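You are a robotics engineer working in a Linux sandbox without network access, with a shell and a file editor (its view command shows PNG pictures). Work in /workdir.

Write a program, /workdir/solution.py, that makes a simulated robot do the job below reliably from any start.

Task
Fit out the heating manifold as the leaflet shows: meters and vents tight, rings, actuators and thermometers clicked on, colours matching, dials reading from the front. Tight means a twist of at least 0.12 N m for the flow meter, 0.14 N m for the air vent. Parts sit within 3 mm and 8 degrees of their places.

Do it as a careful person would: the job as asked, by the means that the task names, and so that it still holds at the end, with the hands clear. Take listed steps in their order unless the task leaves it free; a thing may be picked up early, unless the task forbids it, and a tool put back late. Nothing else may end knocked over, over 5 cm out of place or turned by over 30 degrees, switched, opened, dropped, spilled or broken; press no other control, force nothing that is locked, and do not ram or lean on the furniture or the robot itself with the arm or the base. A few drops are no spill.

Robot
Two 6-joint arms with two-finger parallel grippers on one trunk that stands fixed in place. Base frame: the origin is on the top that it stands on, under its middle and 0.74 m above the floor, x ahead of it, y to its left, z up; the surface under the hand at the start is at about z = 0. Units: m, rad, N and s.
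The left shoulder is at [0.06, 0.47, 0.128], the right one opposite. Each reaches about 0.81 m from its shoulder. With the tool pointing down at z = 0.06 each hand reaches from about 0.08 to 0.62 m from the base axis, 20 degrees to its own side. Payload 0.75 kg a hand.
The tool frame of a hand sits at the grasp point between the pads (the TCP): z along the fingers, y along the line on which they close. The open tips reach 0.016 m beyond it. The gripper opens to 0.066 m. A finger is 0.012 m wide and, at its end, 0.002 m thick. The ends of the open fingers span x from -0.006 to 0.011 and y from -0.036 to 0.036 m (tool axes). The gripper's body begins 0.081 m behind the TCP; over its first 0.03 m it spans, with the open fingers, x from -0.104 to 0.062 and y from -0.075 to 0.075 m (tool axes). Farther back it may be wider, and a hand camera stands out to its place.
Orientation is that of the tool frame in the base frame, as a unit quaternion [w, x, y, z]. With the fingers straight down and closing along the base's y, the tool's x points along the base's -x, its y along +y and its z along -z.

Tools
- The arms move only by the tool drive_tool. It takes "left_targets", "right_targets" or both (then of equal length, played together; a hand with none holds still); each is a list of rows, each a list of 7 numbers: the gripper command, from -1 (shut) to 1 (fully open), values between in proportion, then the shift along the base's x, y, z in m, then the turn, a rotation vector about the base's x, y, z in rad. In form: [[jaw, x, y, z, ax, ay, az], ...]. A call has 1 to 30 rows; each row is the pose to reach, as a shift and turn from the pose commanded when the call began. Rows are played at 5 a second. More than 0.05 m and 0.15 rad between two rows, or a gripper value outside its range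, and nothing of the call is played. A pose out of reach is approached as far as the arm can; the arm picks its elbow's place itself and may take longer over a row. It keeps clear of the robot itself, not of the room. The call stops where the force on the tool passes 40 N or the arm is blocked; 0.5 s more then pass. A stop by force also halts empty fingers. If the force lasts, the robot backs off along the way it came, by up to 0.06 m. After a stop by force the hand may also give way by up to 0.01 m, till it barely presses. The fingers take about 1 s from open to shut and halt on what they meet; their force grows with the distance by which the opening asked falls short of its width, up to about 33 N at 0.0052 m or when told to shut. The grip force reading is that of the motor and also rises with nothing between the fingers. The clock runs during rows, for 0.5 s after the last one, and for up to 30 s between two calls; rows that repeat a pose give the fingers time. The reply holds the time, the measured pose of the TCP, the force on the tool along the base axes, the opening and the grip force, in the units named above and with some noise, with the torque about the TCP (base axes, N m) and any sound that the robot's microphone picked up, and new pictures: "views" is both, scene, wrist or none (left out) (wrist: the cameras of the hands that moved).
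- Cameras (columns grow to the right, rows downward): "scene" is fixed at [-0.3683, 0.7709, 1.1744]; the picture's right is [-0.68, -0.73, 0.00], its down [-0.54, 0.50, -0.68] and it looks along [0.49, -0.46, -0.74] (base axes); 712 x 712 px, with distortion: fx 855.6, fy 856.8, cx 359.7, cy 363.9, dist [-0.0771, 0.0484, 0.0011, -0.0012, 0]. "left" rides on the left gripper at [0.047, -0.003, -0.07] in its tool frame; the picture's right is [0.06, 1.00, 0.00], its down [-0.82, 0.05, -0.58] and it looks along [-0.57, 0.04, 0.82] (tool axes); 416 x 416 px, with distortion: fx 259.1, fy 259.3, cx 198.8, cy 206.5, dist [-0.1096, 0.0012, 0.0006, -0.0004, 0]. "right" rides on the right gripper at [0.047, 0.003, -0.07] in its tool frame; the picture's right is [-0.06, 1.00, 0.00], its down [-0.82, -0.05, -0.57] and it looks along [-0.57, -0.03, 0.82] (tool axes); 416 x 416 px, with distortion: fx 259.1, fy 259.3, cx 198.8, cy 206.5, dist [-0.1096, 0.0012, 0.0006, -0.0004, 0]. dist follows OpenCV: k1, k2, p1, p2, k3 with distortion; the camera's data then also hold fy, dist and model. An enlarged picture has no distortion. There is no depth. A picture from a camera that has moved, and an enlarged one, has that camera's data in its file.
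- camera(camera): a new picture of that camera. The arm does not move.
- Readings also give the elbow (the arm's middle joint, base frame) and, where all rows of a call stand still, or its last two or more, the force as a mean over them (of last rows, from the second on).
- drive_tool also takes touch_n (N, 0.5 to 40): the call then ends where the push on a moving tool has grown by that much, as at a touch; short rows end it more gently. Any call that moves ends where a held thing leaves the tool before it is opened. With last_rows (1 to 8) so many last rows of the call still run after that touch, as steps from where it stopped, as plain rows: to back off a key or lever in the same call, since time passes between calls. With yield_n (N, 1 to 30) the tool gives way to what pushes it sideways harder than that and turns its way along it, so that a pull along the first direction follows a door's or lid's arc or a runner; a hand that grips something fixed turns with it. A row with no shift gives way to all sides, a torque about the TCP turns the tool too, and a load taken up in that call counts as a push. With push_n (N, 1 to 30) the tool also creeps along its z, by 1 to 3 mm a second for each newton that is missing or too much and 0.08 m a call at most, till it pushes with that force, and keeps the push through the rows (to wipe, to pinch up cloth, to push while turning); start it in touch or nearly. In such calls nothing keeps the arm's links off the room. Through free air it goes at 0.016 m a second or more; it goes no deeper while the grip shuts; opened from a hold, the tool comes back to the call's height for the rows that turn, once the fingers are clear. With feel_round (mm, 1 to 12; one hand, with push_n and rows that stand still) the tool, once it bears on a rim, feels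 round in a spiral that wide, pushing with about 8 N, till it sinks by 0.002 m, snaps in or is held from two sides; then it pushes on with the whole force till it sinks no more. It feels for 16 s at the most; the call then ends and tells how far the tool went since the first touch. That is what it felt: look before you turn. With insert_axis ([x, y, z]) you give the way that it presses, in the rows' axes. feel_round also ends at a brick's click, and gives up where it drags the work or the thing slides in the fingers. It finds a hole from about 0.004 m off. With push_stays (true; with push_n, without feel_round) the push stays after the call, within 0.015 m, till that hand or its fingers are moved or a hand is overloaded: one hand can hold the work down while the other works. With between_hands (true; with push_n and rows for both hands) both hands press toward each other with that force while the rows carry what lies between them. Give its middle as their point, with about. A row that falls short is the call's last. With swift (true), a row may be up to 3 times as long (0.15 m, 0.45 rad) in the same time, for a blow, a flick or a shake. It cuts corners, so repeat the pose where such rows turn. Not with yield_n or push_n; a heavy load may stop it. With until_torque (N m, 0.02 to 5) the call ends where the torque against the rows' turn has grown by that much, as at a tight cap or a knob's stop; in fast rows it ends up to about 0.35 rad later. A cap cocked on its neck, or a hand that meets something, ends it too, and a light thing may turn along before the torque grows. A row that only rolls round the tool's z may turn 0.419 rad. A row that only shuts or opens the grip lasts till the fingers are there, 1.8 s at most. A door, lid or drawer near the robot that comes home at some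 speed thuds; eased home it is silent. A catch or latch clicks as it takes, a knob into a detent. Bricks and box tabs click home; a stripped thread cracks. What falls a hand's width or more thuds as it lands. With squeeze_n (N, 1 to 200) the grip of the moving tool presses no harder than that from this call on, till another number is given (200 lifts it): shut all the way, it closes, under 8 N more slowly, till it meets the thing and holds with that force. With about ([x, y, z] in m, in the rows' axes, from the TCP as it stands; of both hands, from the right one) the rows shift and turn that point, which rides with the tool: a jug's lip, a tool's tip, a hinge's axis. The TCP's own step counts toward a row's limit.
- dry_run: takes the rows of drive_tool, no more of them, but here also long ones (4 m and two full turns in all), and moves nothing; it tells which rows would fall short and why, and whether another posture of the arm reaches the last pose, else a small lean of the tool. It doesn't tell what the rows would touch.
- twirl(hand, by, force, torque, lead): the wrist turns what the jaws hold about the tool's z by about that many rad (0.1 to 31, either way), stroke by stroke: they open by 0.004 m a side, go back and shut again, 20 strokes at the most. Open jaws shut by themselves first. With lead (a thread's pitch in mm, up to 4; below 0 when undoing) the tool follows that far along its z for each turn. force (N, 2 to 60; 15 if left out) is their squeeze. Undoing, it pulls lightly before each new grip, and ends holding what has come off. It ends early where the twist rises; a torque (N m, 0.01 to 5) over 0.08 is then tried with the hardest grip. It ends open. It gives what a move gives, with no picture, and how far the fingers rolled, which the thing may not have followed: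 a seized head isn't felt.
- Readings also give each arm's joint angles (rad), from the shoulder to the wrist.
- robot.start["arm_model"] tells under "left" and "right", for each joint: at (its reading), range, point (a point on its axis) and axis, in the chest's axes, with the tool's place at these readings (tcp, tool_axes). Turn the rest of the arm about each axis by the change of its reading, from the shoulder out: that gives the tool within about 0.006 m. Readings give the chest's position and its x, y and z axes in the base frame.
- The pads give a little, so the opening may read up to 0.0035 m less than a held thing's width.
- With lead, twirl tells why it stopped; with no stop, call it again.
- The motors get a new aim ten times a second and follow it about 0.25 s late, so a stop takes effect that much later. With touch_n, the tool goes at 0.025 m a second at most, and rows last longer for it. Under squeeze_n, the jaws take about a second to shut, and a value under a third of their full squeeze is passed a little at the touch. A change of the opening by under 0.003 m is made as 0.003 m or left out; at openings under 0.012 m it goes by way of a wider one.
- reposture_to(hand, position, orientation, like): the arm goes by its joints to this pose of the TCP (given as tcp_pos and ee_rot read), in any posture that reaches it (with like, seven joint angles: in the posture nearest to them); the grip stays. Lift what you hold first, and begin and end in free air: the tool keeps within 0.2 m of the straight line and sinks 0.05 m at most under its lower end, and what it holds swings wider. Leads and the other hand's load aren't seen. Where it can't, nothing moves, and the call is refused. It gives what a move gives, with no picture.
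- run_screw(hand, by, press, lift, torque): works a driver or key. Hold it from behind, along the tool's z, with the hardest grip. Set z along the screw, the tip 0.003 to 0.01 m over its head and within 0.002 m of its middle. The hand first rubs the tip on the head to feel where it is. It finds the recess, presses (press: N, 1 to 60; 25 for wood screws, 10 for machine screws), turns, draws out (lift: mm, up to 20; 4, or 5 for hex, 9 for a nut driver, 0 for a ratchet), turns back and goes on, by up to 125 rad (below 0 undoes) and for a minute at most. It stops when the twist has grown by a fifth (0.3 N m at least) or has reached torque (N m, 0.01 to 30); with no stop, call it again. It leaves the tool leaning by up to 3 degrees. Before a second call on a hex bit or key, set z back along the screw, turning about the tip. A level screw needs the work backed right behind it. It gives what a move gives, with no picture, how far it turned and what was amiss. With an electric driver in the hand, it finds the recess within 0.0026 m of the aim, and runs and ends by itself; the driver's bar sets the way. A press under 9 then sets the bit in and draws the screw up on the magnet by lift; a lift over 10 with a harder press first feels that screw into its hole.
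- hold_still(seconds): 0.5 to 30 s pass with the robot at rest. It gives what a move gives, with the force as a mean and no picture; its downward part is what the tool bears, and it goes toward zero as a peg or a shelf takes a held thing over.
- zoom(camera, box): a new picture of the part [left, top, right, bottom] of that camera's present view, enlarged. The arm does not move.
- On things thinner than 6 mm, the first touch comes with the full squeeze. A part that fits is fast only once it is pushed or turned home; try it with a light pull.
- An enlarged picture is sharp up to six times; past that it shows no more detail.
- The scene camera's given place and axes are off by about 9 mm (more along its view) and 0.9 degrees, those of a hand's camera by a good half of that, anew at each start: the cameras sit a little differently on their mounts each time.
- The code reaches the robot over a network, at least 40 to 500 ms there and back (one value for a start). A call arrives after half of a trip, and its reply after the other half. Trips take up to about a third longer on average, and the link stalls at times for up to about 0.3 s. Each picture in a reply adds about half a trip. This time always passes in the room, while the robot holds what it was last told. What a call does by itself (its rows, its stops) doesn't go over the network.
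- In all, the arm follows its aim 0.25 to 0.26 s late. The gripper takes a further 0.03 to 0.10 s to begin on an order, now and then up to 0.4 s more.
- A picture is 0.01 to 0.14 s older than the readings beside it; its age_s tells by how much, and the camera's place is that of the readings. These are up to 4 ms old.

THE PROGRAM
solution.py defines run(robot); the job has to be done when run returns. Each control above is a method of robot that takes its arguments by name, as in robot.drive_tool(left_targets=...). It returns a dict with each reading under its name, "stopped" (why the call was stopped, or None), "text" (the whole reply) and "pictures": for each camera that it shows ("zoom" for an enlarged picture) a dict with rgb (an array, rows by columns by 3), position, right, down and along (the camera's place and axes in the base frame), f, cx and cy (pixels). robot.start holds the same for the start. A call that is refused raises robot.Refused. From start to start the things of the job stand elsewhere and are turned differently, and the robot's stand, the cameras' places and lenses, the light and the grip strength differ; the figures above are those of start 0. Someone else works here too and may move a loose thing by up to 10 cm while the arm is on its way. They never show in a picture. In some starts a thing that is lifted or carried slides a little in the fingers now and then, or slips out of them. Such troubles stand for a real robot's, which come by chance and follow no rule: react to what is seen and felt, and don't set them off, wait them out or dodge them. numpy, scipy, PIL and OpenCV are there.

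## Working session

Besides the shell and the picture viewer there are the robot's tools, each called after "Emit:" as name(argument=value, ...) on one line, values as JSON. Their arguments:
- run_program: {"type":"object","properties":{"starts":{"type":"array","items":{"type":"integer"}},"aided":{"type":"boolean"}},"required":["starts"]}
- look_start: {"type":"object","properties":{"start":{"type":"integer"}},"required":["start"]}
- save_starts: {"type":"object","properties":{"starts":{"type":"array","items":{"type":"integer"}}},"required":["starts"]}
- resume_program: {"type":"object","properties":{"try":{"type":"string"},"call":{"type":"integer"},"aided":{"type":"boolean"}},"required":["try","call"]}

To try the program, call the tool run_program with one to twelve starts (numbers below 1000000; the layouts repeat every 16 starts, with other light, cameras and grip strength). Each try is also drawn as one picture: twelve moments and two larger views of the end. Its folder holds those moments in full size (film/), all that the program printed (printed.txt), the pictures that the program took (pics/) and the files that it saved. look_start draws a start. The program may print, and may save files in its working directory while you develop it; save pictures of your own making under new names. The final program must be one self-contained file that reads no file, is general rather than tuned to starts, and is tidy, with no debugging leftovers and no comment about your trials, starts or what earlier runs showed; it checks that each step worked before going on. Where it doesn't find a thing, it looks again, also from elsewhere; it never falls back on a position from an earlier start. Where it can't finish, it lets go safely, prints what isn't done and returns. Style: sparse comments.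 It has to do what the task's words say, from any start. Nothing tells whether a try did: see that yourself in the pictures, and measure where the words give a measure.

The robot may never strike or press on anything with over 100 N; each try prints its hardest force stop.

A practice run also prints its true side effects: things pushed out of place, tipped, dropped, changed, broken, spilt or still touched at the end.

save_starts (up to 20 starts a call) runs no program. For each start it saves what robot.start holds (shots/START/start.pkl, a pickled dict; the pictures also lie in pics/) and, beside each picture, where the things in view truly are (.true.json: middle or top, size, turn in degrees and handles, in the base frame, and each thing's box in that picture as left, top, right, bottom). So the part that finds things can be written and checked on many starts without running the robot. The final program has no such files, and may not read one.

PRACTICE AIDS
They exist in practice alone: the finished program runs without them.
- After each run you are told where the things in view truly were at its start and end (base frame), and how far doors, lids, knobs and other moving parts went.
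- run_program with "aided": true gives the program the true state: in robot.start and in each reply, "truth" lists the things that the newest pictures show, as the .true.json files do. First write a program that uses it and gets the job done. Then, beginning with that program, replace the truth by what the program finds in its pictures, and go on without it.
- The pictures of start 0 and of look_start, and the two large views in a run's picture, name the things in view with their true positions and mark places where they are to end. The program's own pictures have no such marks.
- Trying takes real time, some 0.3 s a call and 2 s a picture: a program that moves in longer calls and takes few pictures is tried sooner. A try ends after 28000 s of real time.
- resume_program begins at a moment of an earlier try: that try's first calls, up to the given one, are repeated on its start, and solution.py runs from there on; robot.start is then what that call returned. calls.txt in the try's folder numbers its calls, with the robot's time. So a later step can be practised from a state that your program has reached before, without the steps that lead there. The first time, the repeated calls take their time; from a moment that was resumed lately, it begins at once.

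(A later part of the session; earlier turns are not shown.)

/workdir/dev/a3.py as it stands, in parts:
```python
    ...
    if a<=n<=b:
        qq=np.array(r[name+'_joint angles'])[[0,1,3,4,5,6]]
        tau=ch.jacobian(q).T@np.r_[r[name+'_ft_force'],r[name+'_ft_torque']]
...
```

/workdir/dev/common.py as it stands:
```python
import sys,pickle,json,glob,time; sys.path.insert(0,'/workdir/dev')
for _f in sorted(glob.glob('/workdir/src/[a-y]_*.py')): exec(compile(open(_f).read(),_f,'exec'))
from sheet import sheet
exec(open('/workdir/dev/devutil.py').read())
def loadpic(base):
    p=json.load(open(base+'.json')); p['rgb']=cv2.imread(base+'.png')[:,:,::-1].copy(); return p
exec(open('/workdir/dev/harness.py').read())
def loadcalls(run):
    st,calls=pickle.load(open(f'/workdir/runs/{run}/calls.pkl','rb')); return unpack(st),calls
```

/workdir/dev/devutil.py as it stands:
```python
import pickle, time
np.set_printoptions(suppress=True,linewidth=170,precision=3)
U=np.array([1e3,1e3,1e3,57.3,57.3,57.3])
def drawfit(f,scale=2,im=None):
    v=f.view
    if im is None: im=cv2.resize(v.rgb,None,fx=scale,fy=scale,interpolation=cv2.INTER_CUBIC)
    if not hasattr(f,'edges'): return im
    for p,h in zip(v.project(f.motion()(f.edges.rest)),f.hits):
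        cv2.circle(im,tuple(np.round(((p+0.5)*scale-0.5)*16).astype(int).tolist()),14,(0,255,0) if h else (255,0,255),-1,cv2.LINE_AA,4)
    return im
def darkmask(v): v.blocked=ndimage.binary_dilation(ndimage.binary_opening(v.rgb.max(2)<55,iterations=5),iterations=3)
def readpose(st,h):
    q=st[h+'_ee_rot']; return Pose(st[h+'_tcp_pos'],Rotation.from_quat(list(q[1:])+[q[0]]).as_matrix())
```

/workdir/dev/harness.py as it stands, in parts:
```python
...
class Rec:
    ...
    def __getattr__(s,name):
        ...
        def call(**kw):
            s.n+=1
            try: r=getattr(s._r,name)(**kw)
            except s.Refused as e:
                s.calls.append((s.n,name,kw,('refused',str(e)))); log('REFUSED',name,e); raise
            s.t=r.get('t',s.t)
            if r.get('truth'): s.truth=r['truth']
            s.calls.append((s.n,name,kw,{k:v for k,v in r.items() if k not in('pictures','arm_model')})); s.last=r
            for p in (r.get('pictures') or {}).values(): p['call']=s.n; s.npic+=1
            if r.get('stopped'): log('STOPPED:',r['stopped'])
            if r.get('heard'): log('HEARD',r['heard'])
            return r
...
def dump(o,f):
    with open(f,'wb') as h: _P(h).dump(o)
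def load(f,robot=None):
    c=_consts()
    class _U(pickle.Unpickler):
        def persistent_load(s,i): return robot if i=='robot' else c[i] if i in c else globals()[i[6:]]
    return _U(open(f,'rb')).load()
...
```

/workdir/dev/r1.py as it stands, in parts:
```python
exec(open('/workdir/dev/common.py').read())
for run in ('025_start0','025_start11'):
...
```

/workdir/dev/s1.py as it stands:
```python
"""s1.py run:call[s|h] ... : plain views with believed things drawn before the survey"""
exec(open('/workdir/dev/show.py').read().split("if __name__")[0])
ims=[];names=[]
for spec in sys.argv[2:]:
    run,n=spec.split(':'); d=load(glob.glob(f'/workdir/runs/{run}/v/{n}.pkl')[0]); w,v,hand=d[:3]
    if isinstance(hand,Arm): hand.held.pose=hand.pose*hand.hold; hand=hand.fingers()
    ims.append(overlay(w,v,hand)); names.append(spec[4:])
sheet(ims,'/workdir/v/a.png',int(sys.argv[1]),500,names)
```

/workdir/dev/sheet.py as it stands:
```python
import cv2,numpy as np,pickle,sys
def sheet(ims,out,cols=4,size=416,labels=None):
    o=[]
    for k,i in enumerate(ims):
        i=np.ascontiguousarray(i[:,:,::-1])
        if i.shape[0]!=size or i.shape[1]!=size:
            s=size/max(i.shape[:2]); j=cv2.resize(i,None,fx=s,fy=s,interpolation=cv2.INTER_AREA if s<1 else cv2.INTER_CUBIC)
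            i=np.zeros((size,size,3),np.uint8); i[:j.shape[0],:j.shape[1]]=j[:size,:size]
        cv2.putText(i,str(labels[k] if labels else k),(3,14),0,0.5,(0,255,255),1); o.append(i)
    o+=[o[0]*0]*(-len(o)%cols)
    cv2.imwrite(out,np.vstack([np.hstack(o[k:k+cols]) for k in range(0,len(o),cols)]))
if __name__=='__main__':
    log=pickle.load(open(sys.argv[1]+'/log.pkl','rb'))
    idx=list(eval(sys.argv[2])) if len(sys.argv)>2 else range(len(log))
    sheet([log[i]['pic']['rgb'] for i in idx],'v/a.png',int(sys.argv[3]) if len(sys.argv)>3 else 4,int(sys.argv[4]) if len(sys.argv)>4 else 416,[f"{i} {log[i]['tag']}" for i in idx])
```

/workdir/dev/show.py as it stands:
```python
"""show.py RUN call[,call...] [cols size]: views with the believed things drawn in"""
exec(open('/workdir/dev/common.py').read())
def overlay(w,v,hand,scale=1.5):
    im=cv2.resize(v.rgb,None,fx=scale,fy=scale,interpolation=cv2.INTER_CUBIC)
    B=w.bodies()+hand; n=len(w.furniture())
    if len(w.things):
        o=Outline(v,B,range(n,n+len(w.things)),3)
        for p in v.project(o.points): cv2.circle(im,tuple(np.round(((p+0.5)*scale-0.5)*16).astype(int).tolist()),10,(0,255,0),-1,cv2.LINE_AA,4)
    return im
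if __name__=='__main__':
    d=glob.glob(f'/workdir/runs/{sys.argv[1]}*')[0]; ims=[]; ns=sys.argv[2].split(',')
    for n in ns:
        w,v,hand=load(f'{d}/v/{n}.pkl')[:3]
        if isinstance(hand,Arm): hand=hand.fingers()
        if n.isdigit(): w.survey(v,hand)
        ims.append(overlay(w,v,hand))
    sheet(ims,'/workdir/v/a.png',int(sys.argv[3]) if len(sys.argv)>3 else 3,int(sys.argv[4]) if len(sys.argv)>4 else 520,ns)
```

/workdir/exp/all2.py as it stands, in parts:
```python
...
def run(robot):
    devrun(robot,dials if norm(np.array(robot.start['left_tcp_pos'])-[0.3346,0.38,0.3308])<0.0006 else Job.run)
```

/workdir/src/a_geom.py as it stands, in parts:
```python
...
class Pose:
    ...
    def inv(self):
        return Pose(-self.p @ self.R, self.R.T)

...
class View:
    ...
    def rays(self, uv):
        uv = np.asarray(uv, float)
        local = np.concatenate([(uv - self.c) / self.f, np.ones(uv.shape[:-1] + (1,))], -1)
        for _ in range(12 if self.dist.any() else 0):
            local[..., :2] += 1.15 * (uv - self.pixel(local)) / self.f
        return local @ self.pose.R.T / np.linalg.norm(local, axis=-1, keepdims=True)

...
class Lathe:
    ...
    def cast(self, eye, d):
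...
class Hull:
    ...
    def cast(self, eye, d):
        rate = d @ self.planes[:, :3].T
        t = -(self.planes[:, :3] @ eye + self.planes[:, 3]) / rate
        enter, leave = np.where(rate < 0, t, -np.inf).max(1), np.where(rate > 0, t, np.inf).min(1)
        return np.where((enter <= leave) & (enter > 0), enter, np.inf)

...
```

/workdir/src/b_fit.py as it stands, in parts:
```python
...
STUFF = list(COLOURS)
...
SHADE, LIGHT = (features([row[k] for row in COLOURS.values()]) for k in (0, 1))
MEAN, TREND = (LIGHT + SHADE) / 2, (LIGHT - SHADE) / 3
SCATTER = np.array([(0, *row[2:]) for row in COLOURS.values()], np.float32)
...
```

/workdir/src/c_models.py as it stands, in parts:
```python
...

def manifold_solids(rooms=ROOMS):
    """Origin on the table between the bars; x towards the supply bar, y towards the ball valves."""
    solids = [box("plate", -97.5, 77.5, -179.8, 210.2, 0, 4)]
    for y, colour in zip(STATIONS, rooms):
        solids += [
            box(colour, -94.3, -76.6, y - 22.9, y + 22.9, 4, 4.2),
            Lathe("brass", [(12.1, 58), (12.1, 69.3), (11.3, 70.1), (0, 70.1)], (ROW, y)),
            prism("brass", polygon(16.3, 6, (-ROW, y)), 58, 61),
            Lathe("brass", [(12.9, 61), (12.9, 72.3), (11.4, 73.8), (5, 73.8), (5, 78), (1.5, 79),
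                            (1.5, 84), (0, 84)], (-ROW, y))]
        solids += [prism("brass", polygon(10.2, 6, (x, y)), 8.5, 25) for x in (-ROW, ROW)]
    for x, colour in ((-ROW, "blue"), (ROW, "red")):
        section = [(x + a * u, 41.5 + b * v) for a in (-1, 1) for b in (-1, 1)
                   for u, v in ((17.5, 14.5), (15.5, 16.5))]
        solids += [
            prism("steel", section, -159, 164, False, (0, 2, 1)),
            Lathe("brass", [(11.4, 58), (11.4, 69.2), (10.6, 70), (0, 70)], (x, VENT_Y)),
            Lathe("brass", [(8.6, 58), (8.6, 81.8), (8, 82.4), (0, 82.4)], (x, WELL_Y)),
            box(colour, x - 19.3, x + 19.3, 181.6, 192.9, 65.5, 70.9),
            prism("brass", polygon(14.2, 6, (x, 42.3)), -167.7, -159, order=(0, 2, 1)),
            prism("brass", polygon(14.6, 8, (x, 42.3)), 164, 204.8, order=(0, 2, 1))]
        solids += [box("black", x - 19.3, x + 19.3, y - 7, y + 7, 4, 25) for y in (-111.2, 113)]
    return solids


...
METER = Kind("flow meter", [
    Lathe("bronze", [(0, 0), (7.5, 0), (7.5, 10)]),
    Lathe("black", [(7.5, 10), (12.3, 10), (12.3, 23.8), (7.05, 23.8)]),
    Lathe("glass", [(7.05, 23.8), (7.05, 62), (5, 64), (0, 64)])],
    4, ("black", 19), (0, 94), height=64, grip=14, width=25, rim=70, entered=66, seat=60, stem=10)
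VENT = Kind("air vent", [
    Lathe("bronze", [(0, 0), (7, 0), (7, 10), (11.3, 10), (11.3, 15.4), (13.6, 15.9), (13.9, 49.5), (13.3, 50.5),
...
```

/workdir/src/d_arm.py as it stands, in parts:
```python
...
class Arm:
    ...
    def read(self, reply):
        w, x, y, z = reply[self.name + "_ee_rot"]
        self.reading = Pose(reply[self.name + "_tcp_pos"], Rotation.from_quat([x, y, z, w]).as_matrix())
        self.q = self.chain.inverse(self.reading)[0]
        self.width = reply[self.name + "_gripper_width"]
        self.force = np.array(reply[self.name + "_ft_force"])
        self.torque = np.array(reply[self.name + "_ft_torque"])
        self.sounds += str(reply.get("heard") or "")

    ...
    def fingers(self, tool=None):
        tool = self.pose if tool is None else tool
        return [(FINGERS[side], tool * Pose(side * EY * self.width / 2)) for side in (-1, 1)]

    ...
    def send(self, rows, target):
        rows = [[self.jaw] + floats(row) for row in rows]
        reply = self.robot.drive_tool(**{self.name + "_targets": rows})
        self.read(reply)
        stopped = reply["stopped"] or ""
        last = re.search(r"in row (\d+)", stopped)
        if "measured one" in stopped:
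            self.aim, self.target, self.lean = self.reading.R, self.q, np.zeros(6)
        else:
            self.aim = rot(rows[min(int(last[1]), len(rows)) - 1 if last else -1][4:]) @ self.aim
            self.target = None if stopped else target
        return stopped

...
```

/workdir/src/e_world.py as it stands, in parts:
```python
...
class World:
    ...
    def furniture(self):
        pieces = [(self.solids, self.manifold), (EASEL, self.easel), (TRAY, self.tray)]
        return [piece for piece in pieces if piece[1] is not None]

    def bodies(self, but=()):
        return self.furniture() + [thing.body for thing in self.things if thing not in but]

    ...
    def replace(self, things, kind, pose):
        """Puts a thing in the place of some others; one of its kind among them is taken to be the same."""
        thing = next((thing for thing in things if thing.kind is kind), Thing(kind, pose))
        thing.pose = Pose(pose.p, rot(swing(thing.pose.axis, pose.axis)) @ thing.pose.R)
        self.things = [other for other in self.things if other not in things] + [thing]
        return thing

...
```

View /workdir/v/a.png

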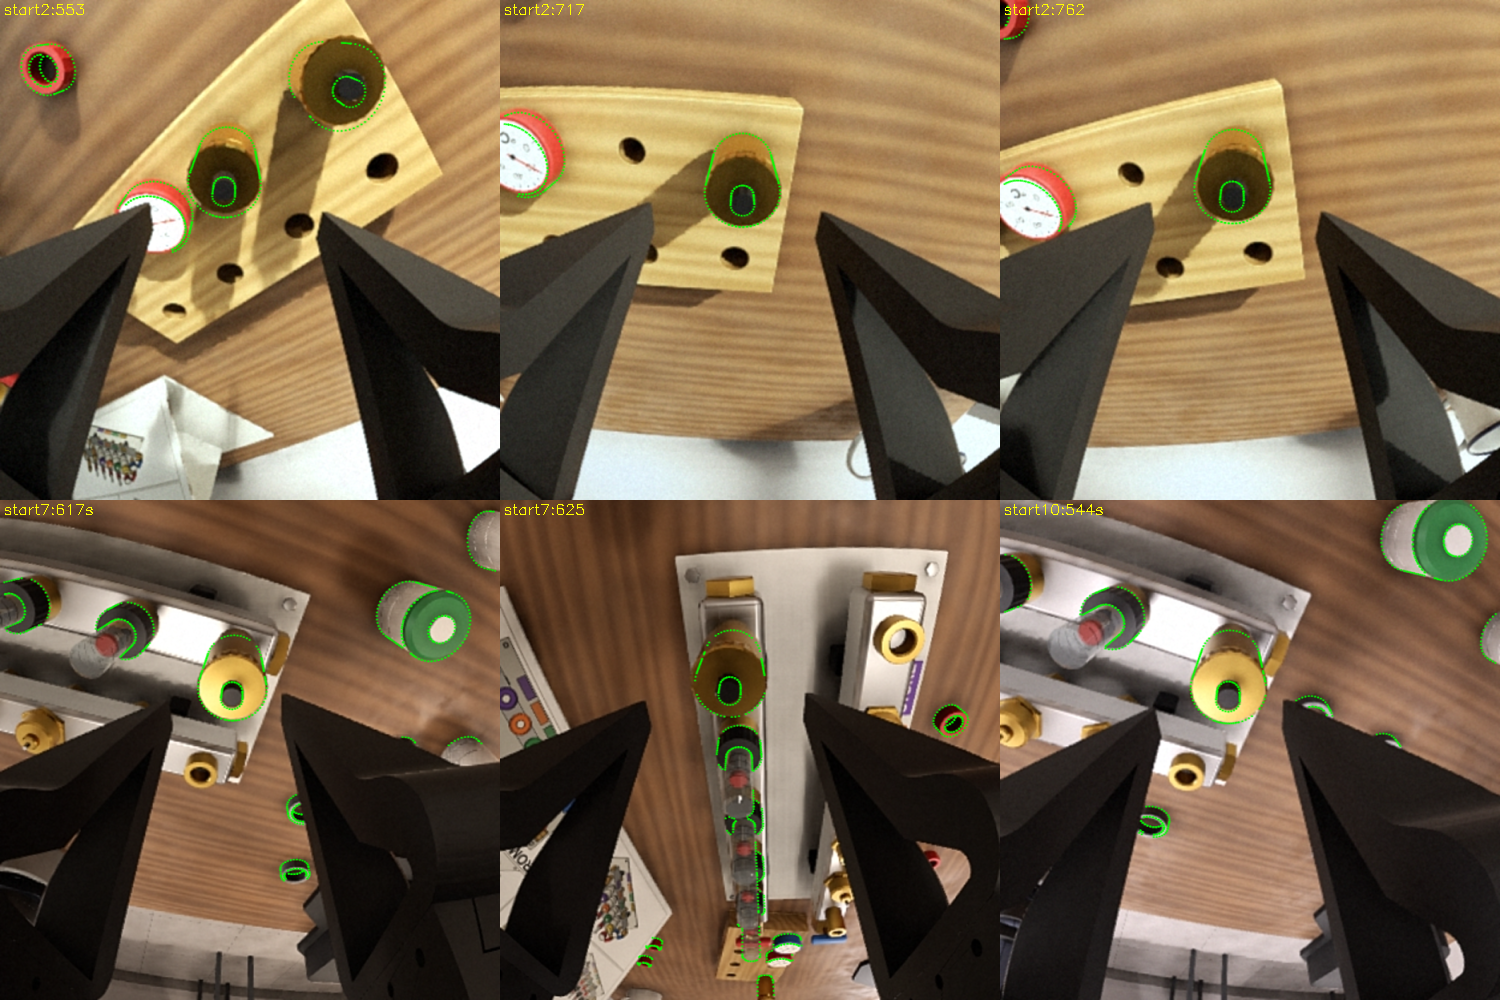

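```bash
cd /workdir; export OMP_NUM_THREADS=1 OPENBLAS_NUM_THREADS=1; cat > dev/c1.py <<'EOF'
"""collect features per (kind, solid index, top/side) from held, site and hover views"""
exec(open('/workdir/dev/common.py').read())
import os,collections
rng=np.random.default_rng(0); D=collections.defaultdict(list)
def take(view,bodies,things,run):
    g=np.stack(np.meshgrid(np.arange(2,414,3),np.arange(2,414,3)),-1); sh=g.shape[:2]
    eye=view.pose.p; rays=view.rays(g.reshape(-1,2))
    depth,stuff,owner=cast(bodies,eye,rays)
    P=eye+rays*depth[:,None]; T=view.tones[g[...,1],g[...,0]].reshape(-1,3)
    for k,(solids,pose) in enumerate(bodies):
        name=things.get(k)
        if name is None: continue
        L=pose.inv()(P)
        for s in np.unique(stuff[owner==k]):
            m=(owner==k)&(stuff==s)&(depth<0.3)
            parts={'':m}
            if name=='air vent' and STUFF[s]=='bronze': parts={'top':m&(L[:,2]>0.0503),'side':m&(L[:,2]<0.049)}
            for pn,mm_ in parts.items():
                mm_=ndimage.binary_erosion(mm_.reshape(sh)).ravel(); idx=np.flatnonzero(mm_)
                if len(idx)>8: D[(name.split()[-1] if 'meter' not in name else name.split()[-1],STUFF[s],pn)].append((run,T[rng.choice(idx,25)]))
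for log in sorted(glob.glob('/workdir/runs/02[57]_*/log.txt')):
    d=log[:-8]; L=open(log).read().splitlines(); n=0; prev=None
    for l in L:
        c=l[1:].split()[0]
        if '   hold' in l and os.path.exists(f'{d}/v/{c}h.pkl'):
            w,view,arm=load(f'{d}/v/{c}h.pkl'); arm.held.pose=arm.pose*arm.hold; hand=arm.fingers(); keep=[arm.held]
        elif '   site' in l and os.path.exists(f'{d}/v/{c}s.pkl'):
            w,view,hand,k=load(f'{d}/v/{c}s.pkl'); keep=[w.sites[k].thing]
            n+=1
            if keep[0].kind is METER and n%3: continue
        else: continue
        B=w.bodies()+hand; names={0:'manifold'}
        for i,t in enumerate(w.things):
            if t in keep or t.site: names[len(w.furniture())+i]=t.kind.name
        take(view,B,names,d[-11:])
pickle.dump(dict(D),open('/tmp/colours.pkl','wb'))
for k,v in sorted(D.items()):
    X=np.concatenate([x for _,x in v]); s=STUFF.index(k[1])
    off=X-MEAN[s]; light=off[:,0]/TREND[s,0]
    odd=light**2+sum(((off[:,j]-light*TREND[s,j])/SCATTER[s,j])**2 for j in (1,2))
    print(k,len(v),'light',np.percentile(light,[2,10,50,90,98]).round(1),'res1',np.percentile((off[:,1]-light*TREND[s,1])/SCATTER[s,1],[5,50,95]).round(1),'res2',np.percentile((off[:,2]-light*TREND[s,2])/SCATTER[s,2],[5,50,95]).round(1))
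EOF
python dev/c1.py
```

```text
('actuator', 'green', '') 124 light [-2.9 -1.8 -0.3  0.7  1.1] res1 [-1.3 -0.5  1.5] res2 [-1.8  0.4  1.4]
('actuator', 'orange', '') 91 light [-4.7 -2.8 -0.8  0.4  0.8] res1 [-0.5  0.6  1. ] res2 [-1.2  1.   1.9]
('actuator', 'purple', '') 52 light [-3.7 -2.7 -0.8  0.7  1.3] res1 [-0.4  0.6  1.3] res2 [-0.9 -0.1  1. ]
('actuator', 'white', '') 385 light [-2.4 -1.5  0.5  1.1  1.4] res1 [-1.3  0.3  1.3] res2 [-1.3  0.5  1.5]
('actuator', 'yellow', '') 158 light [-3.  -1.4  0.   0.7  1.2] res1 [-0.   0.8  1.4] res2 [-0.8  0.5  1.2]
('collar', 'red', '') 945 light [-1.4 -1.  -0.1  0.8  1.3] res1 [-0.6  0.7  1.3] res2 [-1.1 -0.4  0.2]
('collar', 'wine', '') 71 light [-1.1 -0.6  0.4  1.9  3.1] res1 [-3.4 -1.2  0.1] res2 [-1.3  0.6  2.7]
('manifold', 'black', '') 559 light [-2.1 -1.8 -1.1 -0.1  0.7] res1 [-2.5 -1.4 -0.5] res2 [-2.2 -1.4 -0.7]
('manifold', 'blue', '') 100 light [-1.5 -0.6  0.6  1.6  2.7] res1 [-1.6 -1.   0.7] res2 [-1.7 -0.7  0.3]
('manifold', 'brass', '') 843 light [-2.7 -1.7 -0.4  1.1  1.7] res1 [-2.   0.2  1.4] res2 [-2.7  0.7  1.5]
('manifold', 'green', '') 266 light [-0.5  0.   1.7  2.9  3.4] res1 [-1.1  1.   1.9] res2 [-1.9 -0.9  0.6]
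('manifold', 'orange', '') 312 light [-0.6 -0.2  1.2  2.4  2.9] res1 [-2.4 -1.   0.6] res2 [-1.9 -1.   1.2]
('manifold', 'plate', '') 864 light [-4.5 -3.  -0.4  1.   1.4] res1 [-1.6  0.1  1.4] res2 [-2.  -0.1  1.2]
('manifold', 'purple', '') 269 light [-0.5  0.1  1.5  2.7  3.1] res1 [-2.  -1.2  0.5] res2 [-0.5  1.9  3. ]
('manifold', 'red', '') 185 light [-1.2 -0.6  0.7  1.4  2. ] res1 [-0.6  0.5  1. ] res2 [-0.9 -0.2  0.4]
('manifold', 'steel', '') 845 light [-2.2 -1.4 -0.1  1.6  2.3] res1 [-1.8 -0.3  1.6] res2 [-1.8 -0.3  1.2]
('manifold', 'yellow', '') 261 light [-4.8 -2.8 -0.   1.   1.7] res1 [-1.8 -0.1  0.9] res2 [-4.7 -1.3  0.9]
('meter', 'black', '') 1462 light [-1.6 -1.3 -0.4  1.1  1.8] res1 [-1.4 -0.6  0.6] res2 [-1.8 -1.1 -0.2]
('meter', 'glass', '') 1784 light [-1.5 -0.7  0.8  2.1  2.6] res1 [-1.6 -0.8  2.1] res2 [-2.5 -0.6  1.3]
('ring', 'black', '') 65 light [-0.4 -0.   0.6  1.7  2.2] res1 [-0.5  0.1  0.8] res2 [-0.7 -0.2  0.5]
('ring', 'grey', '') 397 light [-2.4 -1.8  0.2  1.1  1.4] res1 [-1.3 -0.3  1. ] res2 [-1.1 -0.   1. ]
('thermometer', 'blue', '') 35 light [-0.8 -0.2  0.6  1.3  1.9] res1 [-1.8 -0.2  0.9] res2 [-1.  -0.1  1. ]
('thermometer', 'dial', '') 90 light [-6.2 -3.2 -0.9  0.5  1.3] res1 [-1.3  0.1  0.9] res2 [-1.5  0.3  1.5]
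('thermometer', 'red', '') 61 light [-0.1  0.2  1.   2.   2.6] res1 [-1.1  0.6  1.3] res2 [-1.  -0.3  0.5]
('vent', 'black', '') 313 light [-1.7 -1.2 -0.3  0.9  2.2] res1 [-1.2 -0.3  1.5] res2 [-1.6 -0.8  1.7]
('vent', 'bronze', 'side') 513 light [-1.5 -0.8  0.5  2.3  3. ] res1 [-2.5 -1.6 -0.5] res2 [-2.9 -1.   0.4]
('vent', 'bronze', 'top') 396 light [-2.9 -1.6  0.4  2.6  4.1] res1 [-3.6 -1.7 -0.6] res2 [-2.4 -0.2  0.3]
```

```bash
cd /workdir; export OMP_NUM_THREADS=1 OPENBLAS_NUM_THREADS=1; cat > dev/c2.py <<'EOF'
exec(open('/workdir/dev/common.py').read())
D=pickle.load(open('/tmp/colours.pkl','rb'))
keys=[('vent','bronze','top'),('vent','bronze','side'),('manifold','brass','')]
ims=[];names=[]
for j in (1,2):
  for k in keys:
    X=np.concatenate([x for _,x in D[k]]); im=np.full((450,450,3),255,np.uint8)
    def px(a,b): return (int((a-2.5)/3.2*450),int(450-(b+0.1)/1.4*450))
    for x in X[::2]: cv2.circle(im,px(x[0],x[j]),0,(0,0,0))
    for s,c in (('bronze',(255,0,0)),('brass',(0,160,0)),('wood',(0,0,255)),('tray',(255,0,255)),('yellow',(200,200,0)),('orange',(255,128,0))):
        i=STUFF.index(s)
        for sg in(-1,1): cv2.line(im,px(SHADE[i,0],SHADE[i,j]+sg*SCATTER[i,j]),px(LIGHT[i,0],LIGHT[i,j]+sg*SCATTER[i,j]),c,1)
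    ims.append(im); names.append(f'{k} f{j}')
    if j==1:
        A=np.c_[np.ones(len(X)),X[:,0]]; lo,hi=X[:,0].mean()+np.array([-1.5,1.5])*X[:,0].std(); out=[]
        co=[np.linalg.lstsq(A,X[:,t],rcond=None)[0] for t in(1,2)]
        for m in (lo,hi):
            a,b=(c[0]+c[1]*m for c in co); g=m-(a-b)/3; out.append(np.round(np.exp([g+a,g,g-b])-10).astype(int).tolist())
        print(k,out,[round(float(np.std(X[:,t]-A@co[t-1])),3) for t in(1,2)])
sheet(ims,'/workdir/v/a.png',3,450,names)
EOF
python dev/c2.py
```

```text
('vent', 'bronze', 'top') [[43, 24, 3], [180, 139, 59]] [0.043, 0.131]
('vent', 'bronze', 'side') [[63, 35, 7], [134, 106, 65]] [0.058, 0.172]
('manifold', 'brass', '') [[52, 30, 6], [214, 179, 92]] [0.059, 0.184]
```

View /workdir/v/a.png

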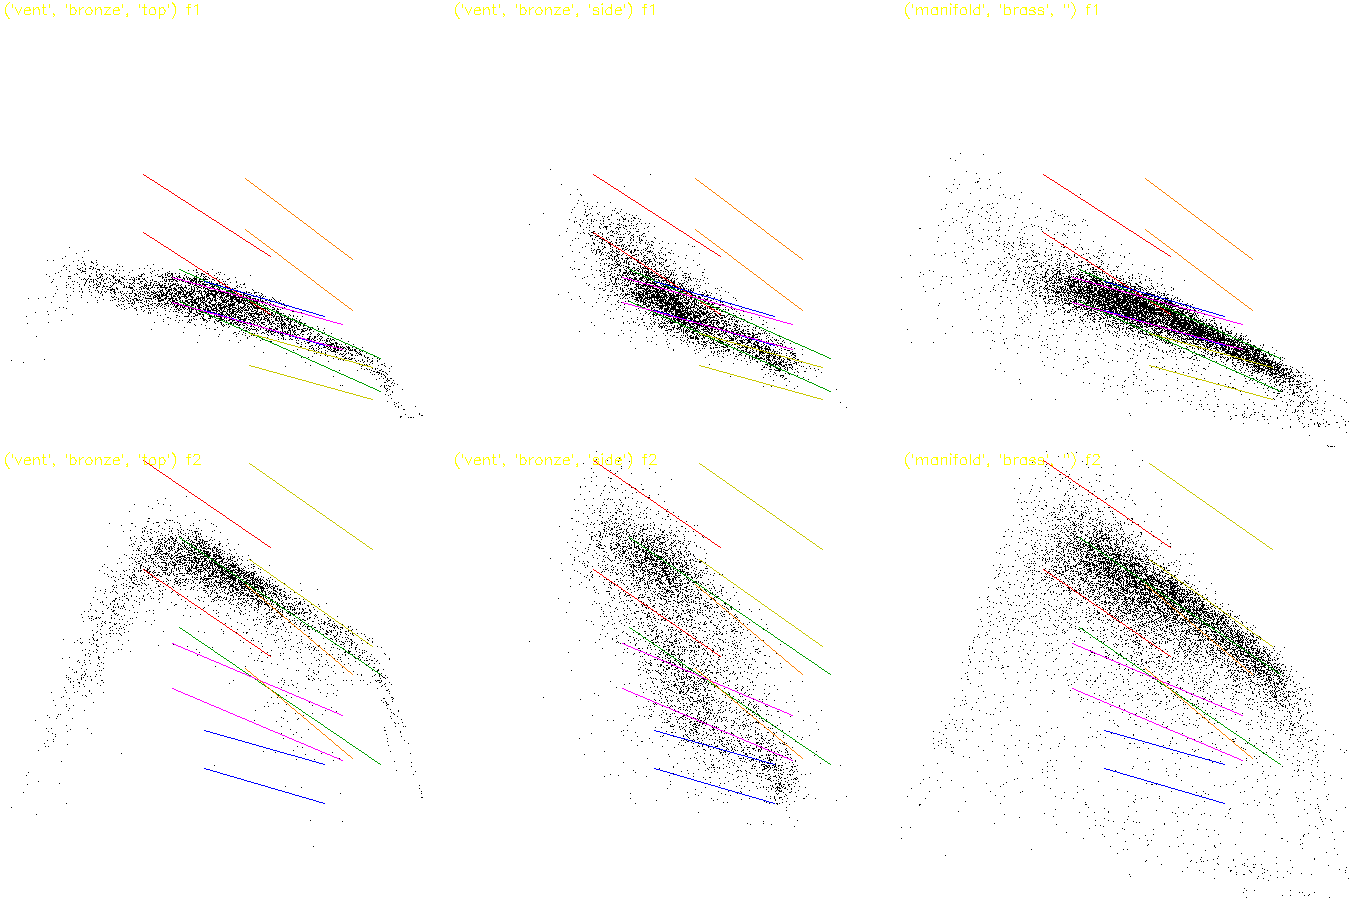

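```bash
cd /workdir; export OMP_NUM_THREADS=1 OPENBLAS_NUM_THREADS=1; cat > dev/lg <<'EOF'
#!/bin/bash
# lg run a b : log lines of calls a..b
awk -v a=$2 -v b=$3 '{n=substr($1,2)+0} n>=a&&n<=b' /workdir/runs/$1/log.txt | grep -v -E "${4:-settle|sight}" | cut -c1-${5:-165}
EOF
chmod +x dev/lg; dev/lg 027_start14 1045 1135 "settle|sight|bear 0|-- "; echo; dev/lg 027_start9 950 1015 "sight|bear 0|-- "
```

```text
[1048 1489s]    site True 62.7 132/0.99 TRUE[-3.6  2.6  1.4] tilt 0 z 0.068
[1048 1489s] done adapter ring for purple
[1048 1489s] ===== yellow actuator on its valve real 1577
[1048 1489s] choose yellow actuator@[ 124.8 -346.9   21.2] tilt 90 R [ 158.  -371.8   29.3] yaw 143 tilt 50 q [ 0.12  0.1   2.53  0.57  1.26 -2.79]
[1051 1497s]    lose yellow actuator@[ 124.8 -346.9   21.2] tilt 90
[1051 1497s] PRINT Trying again after: the yellow actuator is not where it was seen
[1051 1497s] MISHAP w 65.8 R [ 159.  -371.8   75.4] yaw 143 tilt 49 q [ 0.13 -0.08  2.5   0.54  1.42 -2.67]
[1054 1502s] search [('yellow actuator', 1)]
[1057 1506s]    found yellow actuator@[ 125.3 -347.7   21. ] tilt 90 view 1057 range 0.25
[1057 1506s] searched, missing []
[1057 1506s] choose yellow actuator@[ 125.3 -347.7   21. ] tilt 90 R [ 158.8 -372.2   29.1] yaw 144 tilt 50 q [ 0.13  0.1   2.53  0.56  1.26 -2.8 ]
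[1060 1512s]    lose yellow actuator@[ 125.3 -347.7   21. ] tilt 90
[1060 1512s] PRINT Trying again after: the yellow actuator is not where it was seen
[1060 1512s] MISHAP w 65.8 R [ 159.9 -373.    74.7] yaw 144 tilt 49 q [ 0.13 -0.07  2.49  0.54  1.42 -2.68]
[1063 1518s] search [('yellow actuator', 1)]
[1066 1521s]    found yellow actuator@[ 125.4 -347.7   21.2] tilt 90 view 1066 range 0.25
[1066 1521s] searched, missing []
[1066 1521s] choose yellow actuator@[ 125.4 -347.7   21.2] tilt 90 R [ 159.  -372.1   29.2] yaw 144 tilt 50 q [ 0.13  0.11  2.52  0.56  1.26 -2.8 ]
[1069 1528s]    lose yellow actuator@[ 125.4 -347.7   21.2] tilt 90
[1069 1528s] PRINT Trying again after: the yellow actuator is not where it was seen
[1069 1528s] MISHAP w 65.8 R [ 160.4 -372.9   73.4] yaw 144 tilt 49 q [ 0.13 -0.06  2.49  0.53  1.42 -2.68]
[1072 1533s] search [('yellow actuator', 1)]
[1075 1537s]    found yellow actuator@[ 125.4 -347.7   21.1] tilt 90 view 1075 range 0.25
[1075 1537s] searched, missing []
[1075 1537s] choose yellow actuator@[ 125.4 -347.7   21.1] tilt 90 R [ 159.  -372.2   29.1] yaw 144 tilt 50 q [ 0.13  0.1   2.53  0.56  1.26 -2.8 ]
[1078 1544s]    lose yellow actuator@[ 125.4 -347.7   21.1] tilt 90
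[1078 1544s] PRINT Trying again after: the yellow actuator is not where it was seen
[1078 1544s] MISHAP w 65.8 R [ 160.1 -372.9   74.4] yaw 144 tilt 49 q [ 0.13 -0.07  2.49  0.54  1.42 -2.69]
[1081 1549s] search [('yellow actuator', 1)]
[1084 1552s]    found yellow actuator@[ 125.1 -347.8   21. ] tilt 90 view 1084 range 0.25
[1084 1552s] searched, missing []
[1084 1552s] choose yellow actuator@[ 125.1 -347.8   21. ] tilt 90 R [ 158.7 -372.3   29.1] yaw 144 tilt 50 q [ 0.13  0.1   2.53  0.56  1.26 -2.8 ]
[1087 1559s]    lose yellow actuator@[ 125.1 -347.8   21. ] tilt 90
[1087 1559s] PRINT Trying again after: the yellow actuator is not where it was seen
[1087 1559s] MISHAP w 65.8 R [ 160.2 -373.9   75.7] yaw 144 tilt 49 q [ 0.12 -0.07  2.49  0.53  1.43 -2.69]
[1090 1564s] search [('yellow actuator', 1)]
[1093 1567s]    found yellow actuator@[ 125.2 -347.6   21. ] tilt 90 view 1093 range 0.25
[1093 1567s] searched, missing []
[1093 1567s] choose yellow actuator@[ 125.2 -347.6   21. ] tilt 90 R [ 158.6 -372.3   29.1] yaw 144 tilt 50 q [ 0.12  0.1   2.53  0.57  1.26 -2.8 ]
[1096 1574s]    lose yellow actuator@[ 125.2 -347.6   21. ] tilt 90
[1096 1574s] PRINT Trying again after: the yellow actuator is not where it was seen
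[1096 1574s] MISHAP w 65.8 R [ 160.  -372.9   75.7] yaw 144 tilt 49 q [ 0.13 -0.07  2.49  0.54  1.43 -2.68]
[1099 1579s] search [('yellow actuator', 1)]
[1102 1582s]    found yellow actuator@[ 125.3 -347.5   21. ] tilt 90 view 1102 range 0.25
[1102 1582s] searched, missing []
[1102 1582s] choose yellow actuator@[ 125.3 -347.5   21. ] tilt 90 R [ 160.  -373.    27.8] yaw 324 tilt 26 q [ 0.35 -0.2   2.63  0.43  1.01  0.67]
[1114 1603s]    shut 30.4
[1114 1603s] PRINT Trying again after: the fingers did not close on the yellow actuator
[1114 1603s] MISHAP w 30.4 R [ 161.6 -371.2   50.5] yaw 324 tilt 26 q [ 0.35 -0.27  2.59  0.41  1.11  0.72]
[1115 1605s] STOPPED: stopped in row 2 (right hand): the held thing left the tool; the commanded pose is now the measured one
[1117 1608s] choose yellow actuator@[ 124.9 -347.5   21.3] tilt 90 R [ 159.6 -373.    28.2] yaw 324 tilt 26 q [ 0.35 -0.21  2.63  0.43  1.01  0.67]
[1120 1612s] choose yellow actuator@[ 132.4 -335.5   21.2] tilt 90 R [ 167.6 -360.2   28. ] yaw 325 tilt 26 q [ 0.4  -0.16  2.59  0.44  1.    0.69]
[1125 1622s]    shut 40.6
[1129 1629s]    hold ['269/0.84', '273/0.85'] change [-1.   0.1  0.5 -0.   0.  -0. ] slant -64.4 w 40.4 TRUE[-3.8  0.5  1. ] tilt 1 z 0.041
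[1129 1629s]    set down [ 100. -120.    0.] R [  93.9 -123.7   42.3] yaw 30 tilt 64 q [ 1.96  0.32  2.34 -1.48  1.09  2.59]
[1132 1634s]    bear 2 miss [-0.3  0.   0.3] F [ 0.7 -0.6  0.9] origin z 0.3

[954 1422s]    site True 84.0 92/0.89 TRUE[-1.3  3.8  0.9] tilt 0 z 0.09
[954 1422s] done lock collar for green
[954 1422s] ===== lock collar for yellow real 1442
[954 1422s] choose lock collar@[208.2 444.4  -0.7] tilt 0 L [210.6 443.8  18.8] yaw 345 tilt 0 q [ 0.09 -0.42  2.77 -0.06  0.81 -0.19]
[960 1434s]    settle 9.7 of 2.0 in 3
[964 1438s]    settle 11.9 of 1.1 in 3
[965 1440s]    shut 0.0
[965 1440s] PRINT Trying again after: the fingers did not close on the lock collar
[965 1440s] MISHAP w 0.0 L [210.5 445.1  42.3] yaw 344 tilt 0 q [ 0.08 -0.51  2.72 -0.05  0.95 -0.21]
[968 1444s] choose lock collar@[209.6 446.2  -0.5] tilt 0 L [212.  445.6  19. ] yaw 345 tilt 0 q [ 0.08 -0.42  2.76 -0.06  0.81 -0.2 ]
[975 1453s]    settle 8.6 of 2.0 in 3
[979 1457s]    settle 11.0 of 1.1 in 3
[980 1458s]    shut 0.0
[980 1458s] PRINT Trying again after: the fingers did not close on the lock collar
[980 1458s] MISHAP w 0.0 L [211.2 444.8  41.1] yaw 345 tilt 1 q [ 0.09 -0.5   2.72 -0.06  0.95 -0.18]
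[983 1463s] choose lock collar@[209.5 446.1  -0.2] tilt 0 L [211.9 445.4  19.3] yaw 345 tilt 0 q [ 0.08 -0.42  2.76 -0.06  0.81 -0.2 ]
[990 1471s]    settle 9.0 of 2.0 in 3
[994 1476s]    settle 11.5 of 1.1 in 3
[995 1477s]    shut 0.0
[995 1477s] PRINT Trying again after: the fingers did not close on the lock collar
[995 1477s] MISHAP w 0.0 L [211.  445.9  42.2] yaw 346 tilt 0 q [ 0.08 -0.5   2.72 -0.06  0.95 -0.19]
[998 1481s] choose lock collar@[209.4 445.9  -0. ] tilt 0 L [211.9 445.9  19.5] yaw 0 tilt 0 q [ 0.08 -0.42  2.76 -0.06  0.81  0.06]
[1002 1487s]    settle 0.9 of 2.0 in 0
[1006 1492s]    settle 1.7 of 1.1 in 3
[1007 1494s]    shut 23.8
[1011 1500s]    hold ['184/0.75', '192/0.78'] change [ 0.1  0.  -0.   0.  -0.  -0. ] slant -0.1 w 23.8 TRUE[-1.5  3.5  2.6] tilt 0 z 0.147
[1011 1500s]    insert [363.7  30.3  84. ] L [363.6  25.9 104.4] yaw 270 tilt 0 q [ 0.98  0.63  1.06 -0.06  1.47 -0.61]
[1014 1505s]    settle 0.6 of 0.9 in 2
```

```bash
cd /workdir; export OMP_NUM_THREADS=1 OPENBLAS_NUM_THREADS=1; python dev/s1.py 3 027_start14:1051 027_start14:1096 027_start14:1107 027_start9:958 027_start4:869 027_start12:977 2>&1 | tail -3; ls runs/027_start14/v/11[01]* runs/027_start9/v/9[5-9]?.pkl
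```

```text
    run,n=spec.split(':'); d=load(glob.glob(f'/workdir/runs/{run}/v/{n}.pkl')[0]); w,v,hand=d[:3]
                                  ~~~~~~~~~~~~~~~~~~~~~~~~~~~~~~~~~~~~~~~~~~~^^^
IndexError: list index out of range
runs/027_start14/v/110.pkl
runs/027_start14/v/1102.pkl
runs/027_start14/v/1105.pkl
runs/027_start9/v/954.pkl
runs/027_start9/v/956.pkl
runs/027_start9/v/971.pkl
runs/027_start9/v/986.pkl
```

```bash
cd /workdir; export OMP_NUM_THREADS=1 OPENBLAS_NUM_THREADS=1; python dev/s1.py 3 027_start14:1051 027_start14:1105 027_start14:1120 027_start9:956 027_start4:869 027_start12:977 2>&1 | tail -3; dev/lg 027_start14 1102 1116 "xxx"; python - <<'EOF'
exec(open('/workdir/dev/common.py').read())
for run,a,b,arm in (('027_start9',956,965,'left'),('027_start9',1001,1007,'left'),('027_start14',1105,1115,'right')):
    st,calls=loadcalls(run)
    for k,name,kw,r in calls:
        if a<=k<=b and name=='drive_tool': print(k,r[arm+'_tcp_pos'],r[arm+'_joint angles'],r[arm+'_ft_force'],np.round(kw[arm+'_targets'][-1],4),re.sub(r'left_tcp.*','',r['text'],flags=re.S)[:150].replace('\n',' '))
print(st['arm_model']['left']['range'])
EOF
```

```text
[1102 1582s]    sight False 31/0.89 cam change [0. 0. 0. 0. 0. 0.] local [0. 0. 0.]
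[1102 1582s]    found yellow actuator@[ 125.3 -347.5   21. ] tilt 90 view 1102 range 0.25
[1102 1582s] searched, missing []
[1102 1582s] choose yellow actuator@[ 125.3 -347.5   21. ] tilt 90 R [ 160.  -373.    27.8] yaw 324 tilt 26 q [ 0.35 -0.2   2.63  0.43  1.01  0.67]
[1105 1593s]    sight False 0/0.00 cam change [0. 0. 0. 0. 0. 0.] local [0. 0. 0.]
[1109 1598s]    settle 9.3 of 2.0 in 3
[1113 1602s]    settle 11.0 of 1.1 in 3
[1114 1603s]    shut 30.4
[1114 1603s] PRINT Trying again after: the fingers did not close on the yellow actuator
[1114 1603s] MISHAP w 30.4 R [ 161.6 -371.2   50.5] yaw 324 tilt 26 q [ 0.35 -0.27  2.59  0.41  1.11  0.72]
[1115 1605s] STOPPED: stopped in row 2 (right hand): the held thing left the tool; the commanded pose is now the measured one
[1115 1605s]    bear 0 miss [3.9 6.9 7.6] F [-1.6 -0.9  4.5] 
957 [0.2048, 0.4675, 0.0441] [0.086, -0.52, 0.0, 2.71, -0.059, 0.962, -0.19] [-0.2, 1.2, 4.0] [ 0.121  0.    -0.001 -0.026 -0.01   0.011 -0.018] t: 1431.2 
958 [0.2046, 0.4674, 0.0418] [0.087, -0.513, 0.0, 2.717, -0.061, 0.949, -0.19] [0.7, 0.8, 3.4] [ 0.121  0.    -0.001 -0.022 -0.005  0.005 -0.009] t: 1432.2 
959 [0.2045, 0.4674, 0.0416] [0.087, -0.511, 0.0, 2.717, -0.061, 0.948, -0.19] [-0.3, 0.9, 3.4] [ 0.121  0.    -0.    -0.02  -0.005  0.005 -0.006] t: 1433.2 
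960 [0.2044, 0.4674, 0.0415] [0.087, -0.511, 0.0, 2.717, -0.061, 0.948, -0.19] [-0.2, 1.2, 2.2] [ 0.121  0.001 -0.    -0.02  -0.004  0.005 -0.006] t: 1434.2 
961 [0.2043, 0.4674, 0.0414] [0.087, -0.511, 0.0, 2.719, -0.061, 0.948, -0.19] [-0.4, 0.0, 1.9] [ 0.121  0.001 -0.    -0.025 -0.005  0.003 -0.003] t: 1435.2 
962 [0.2042, 0.4674, 0.0413] [0.087, -0.511, 0.0, 2.719, -0.061, 0.948, -0.19] [0.6, 1.1, 2.7] [ 0.121  0.001 -0.    -0.024 -0.004  0.003 -0.003] t: 1436.1 
963 [0.2041, 0.4673, 0.0408] [0.087, -0.511, 0.0, 2.719, -0.061, 0.948, -0.19] [-0.5, -0.1, 2.6] [ 0.121  0.001 -0.    -0.024 -0.004  0.002 -0.002] t: 1437.1 
964 [0.204, 0.4673, 0.0408] [0.087, -0.511, 0.0, 2.719, -0.061, 0.948, -0.19] [-0.7, 0.7, 2.4] [ 0.121  0.001  0.    -0.024 -0.003  0.002 -0.002] t: 1438.1 
965 [0.2036, 0.467, 0.0403] [0.082, -0.51, 0.0, 2.719, -0.054, 0.948, -0.209] [-1.3, -2.0, 1.8] [-1.  0.  0.  0.  0.  0.  0.] t: 1439.7 
1002 [0.205, 0.4679, 0.0243] [0.077, -0.443, 0.0, 2.747, -0.059, 0.855, 0.063] [0.4, 1.9, 2.8] [ 0.121 -0.001 -0.    -0.018 -0.005  0.002 -0.004] t: 1487.2 
1003 [0.2056, 0.4662, 0.0185] [0.077, -0.417, 0.0, 2.756, -0.052, 0.82, 0.051] [0.7, 0.4, 3.7] [ 0.121  0.    -0.    -0.007 -0.004 -0.001 -0.008] t: 1488.6 
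1004 [0.2032, 0.4674, 0.0161] [0.077, -0.417, 0.0, 2.766, -0.058, 0.812, 0.045] [1.6, 1.4, 0.7] [ 0.121 -0.001  0.002 -0.001  0.006  0.    -0.004] t: 1489.8 
1005 [0.2037, 0.4681, 0.0176] [0.077, -0.421, 0.0, 2.763, -0.061, 0.819, 0.059] [-0.8, -0.8, -5.2] [ 0.121  0.006 -0.     0.004 -0.    -0.012  0.021] t: 1491.0 
1006 [0.2066, 0.4665, 0.0186] [0.084, -0.417, 0.0, 2.756, -0.061, 0.817, 0.072] [-4.2, 1.9, 0.7] [ 0.121  0.002 -0.003  0.    -0.004 -0.005 -0.008] t: 1492.2 
1007 [0.2069, 0.466, 0.0187] [0.084, -0.415, 0.0, 2.754, -0.058, 0.817, 0.072] [-4.0, -0.9, 0.9] [-1.  0.  0.  0.  0.  0.  0.] t: 1493.5 
1106 [0.176, -0.3532, 0.0667] [0.347, -0.342, 0.0, 2.566, 0.389, 1.189, 0.761] [0.6, -0.3, 2.3] [ 0.636 -0.001  0.001 -0.04  -0.002  0.009  0.005] t: 1594.5 
1107 [0.1768, -0.3523, 0.0499] [0.349, -0.279, 0.0, 2.588, 0.405, 1.117, 0.723] [0.9, 0.4, 3.1] [ 0.636 -0.002  0.    -0.036 -0.003  0.008  0.005] t: 1596.2 
1108 [0.1767, -0.3524, 0.0498] [0.349, -0.279, 0.0, 2.588, 0.405, 1.117, 0.723] [0.7, -0.7, 2.7] [ 0.636 -0.002 -0.001 -0.019 -0.004  0.002 -0.003] t: 1597.2 
1109 [0.1763, -0.3525, 0.0494] [0.349, -0.279, 0.0, 2.59, 0.405, 1.117, 0.721] [0.5, -0.3, 3.6] [ 0.636 -0.001 -0.002 -0.019 -0.002  0.001 -0.012] t: 1598.1 
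1110 [0.1769, -0.352, 0.048] [0.349, -0.274, 0.0, 2.592, 0.407, 1.108, 0.719] [1.1, -0.1, 3.0] [ 0.636 -0.002 -0.001 -0.023 -0.004  0.002 -0.   ] t: 1599.2 
1111 [0.1768, -0.352, 0.0479] [0.349, -0.274, 0.0, 2.592, 0.407, 1.108, 0.719] [1.5, -0.2, 3.1] [ 0.636 -0.002 -0.002 -0.022 -0.004  0.002 -0.006] t: 1600.1 
1112 [0.1766, -0.352, 0.0478] [0.349, -0.274, 0.0, 2.592, 0.407, 1.108, 0.719] [1.1, -1.2, 2.6] [ 0.636 -0.002 -0.001 -0.022 -0.003  0.002 -0.003] t: 1601.0 
1113 [0.1765, -0.3521, 0.0478] [0.349, -0.274, 0.0, 2.592, 0.407, 1.108, 0.719] [0.2, -0.5, 3.1] [ 0.636 -0.002 -0.001 -0.021 -0.001  0.002 -0.003] t: 1601.9 
1114 [0.1766, -0.3514, 0.0485] [0.347, -0.271, 0.0, 2.59, 0.412, 1.112, 0.719] [0.3, -3.1, 11.3] [-1.  0.  0.  0.  0.  0.  0.] t: 1603.2 
1115 [0.1804, -0.3444, 0.0561] [0.358, -0.29, 0.0, 2.573, 0.433, 1.124, 0.723] [-1.6, -0.9, 4.5] [-1.     0.002  0.001  0.002  0.001 -0.008  0.001] t: 1605.2 
[[-3.05433, 3.05433], [-1.81514, 1.22173], [0.0, 0.0], [0.03491, 3.10669], [-3.05433, 3.05433], [-1.8326, 2.19911], [-3.05433, 3.05433]]
```

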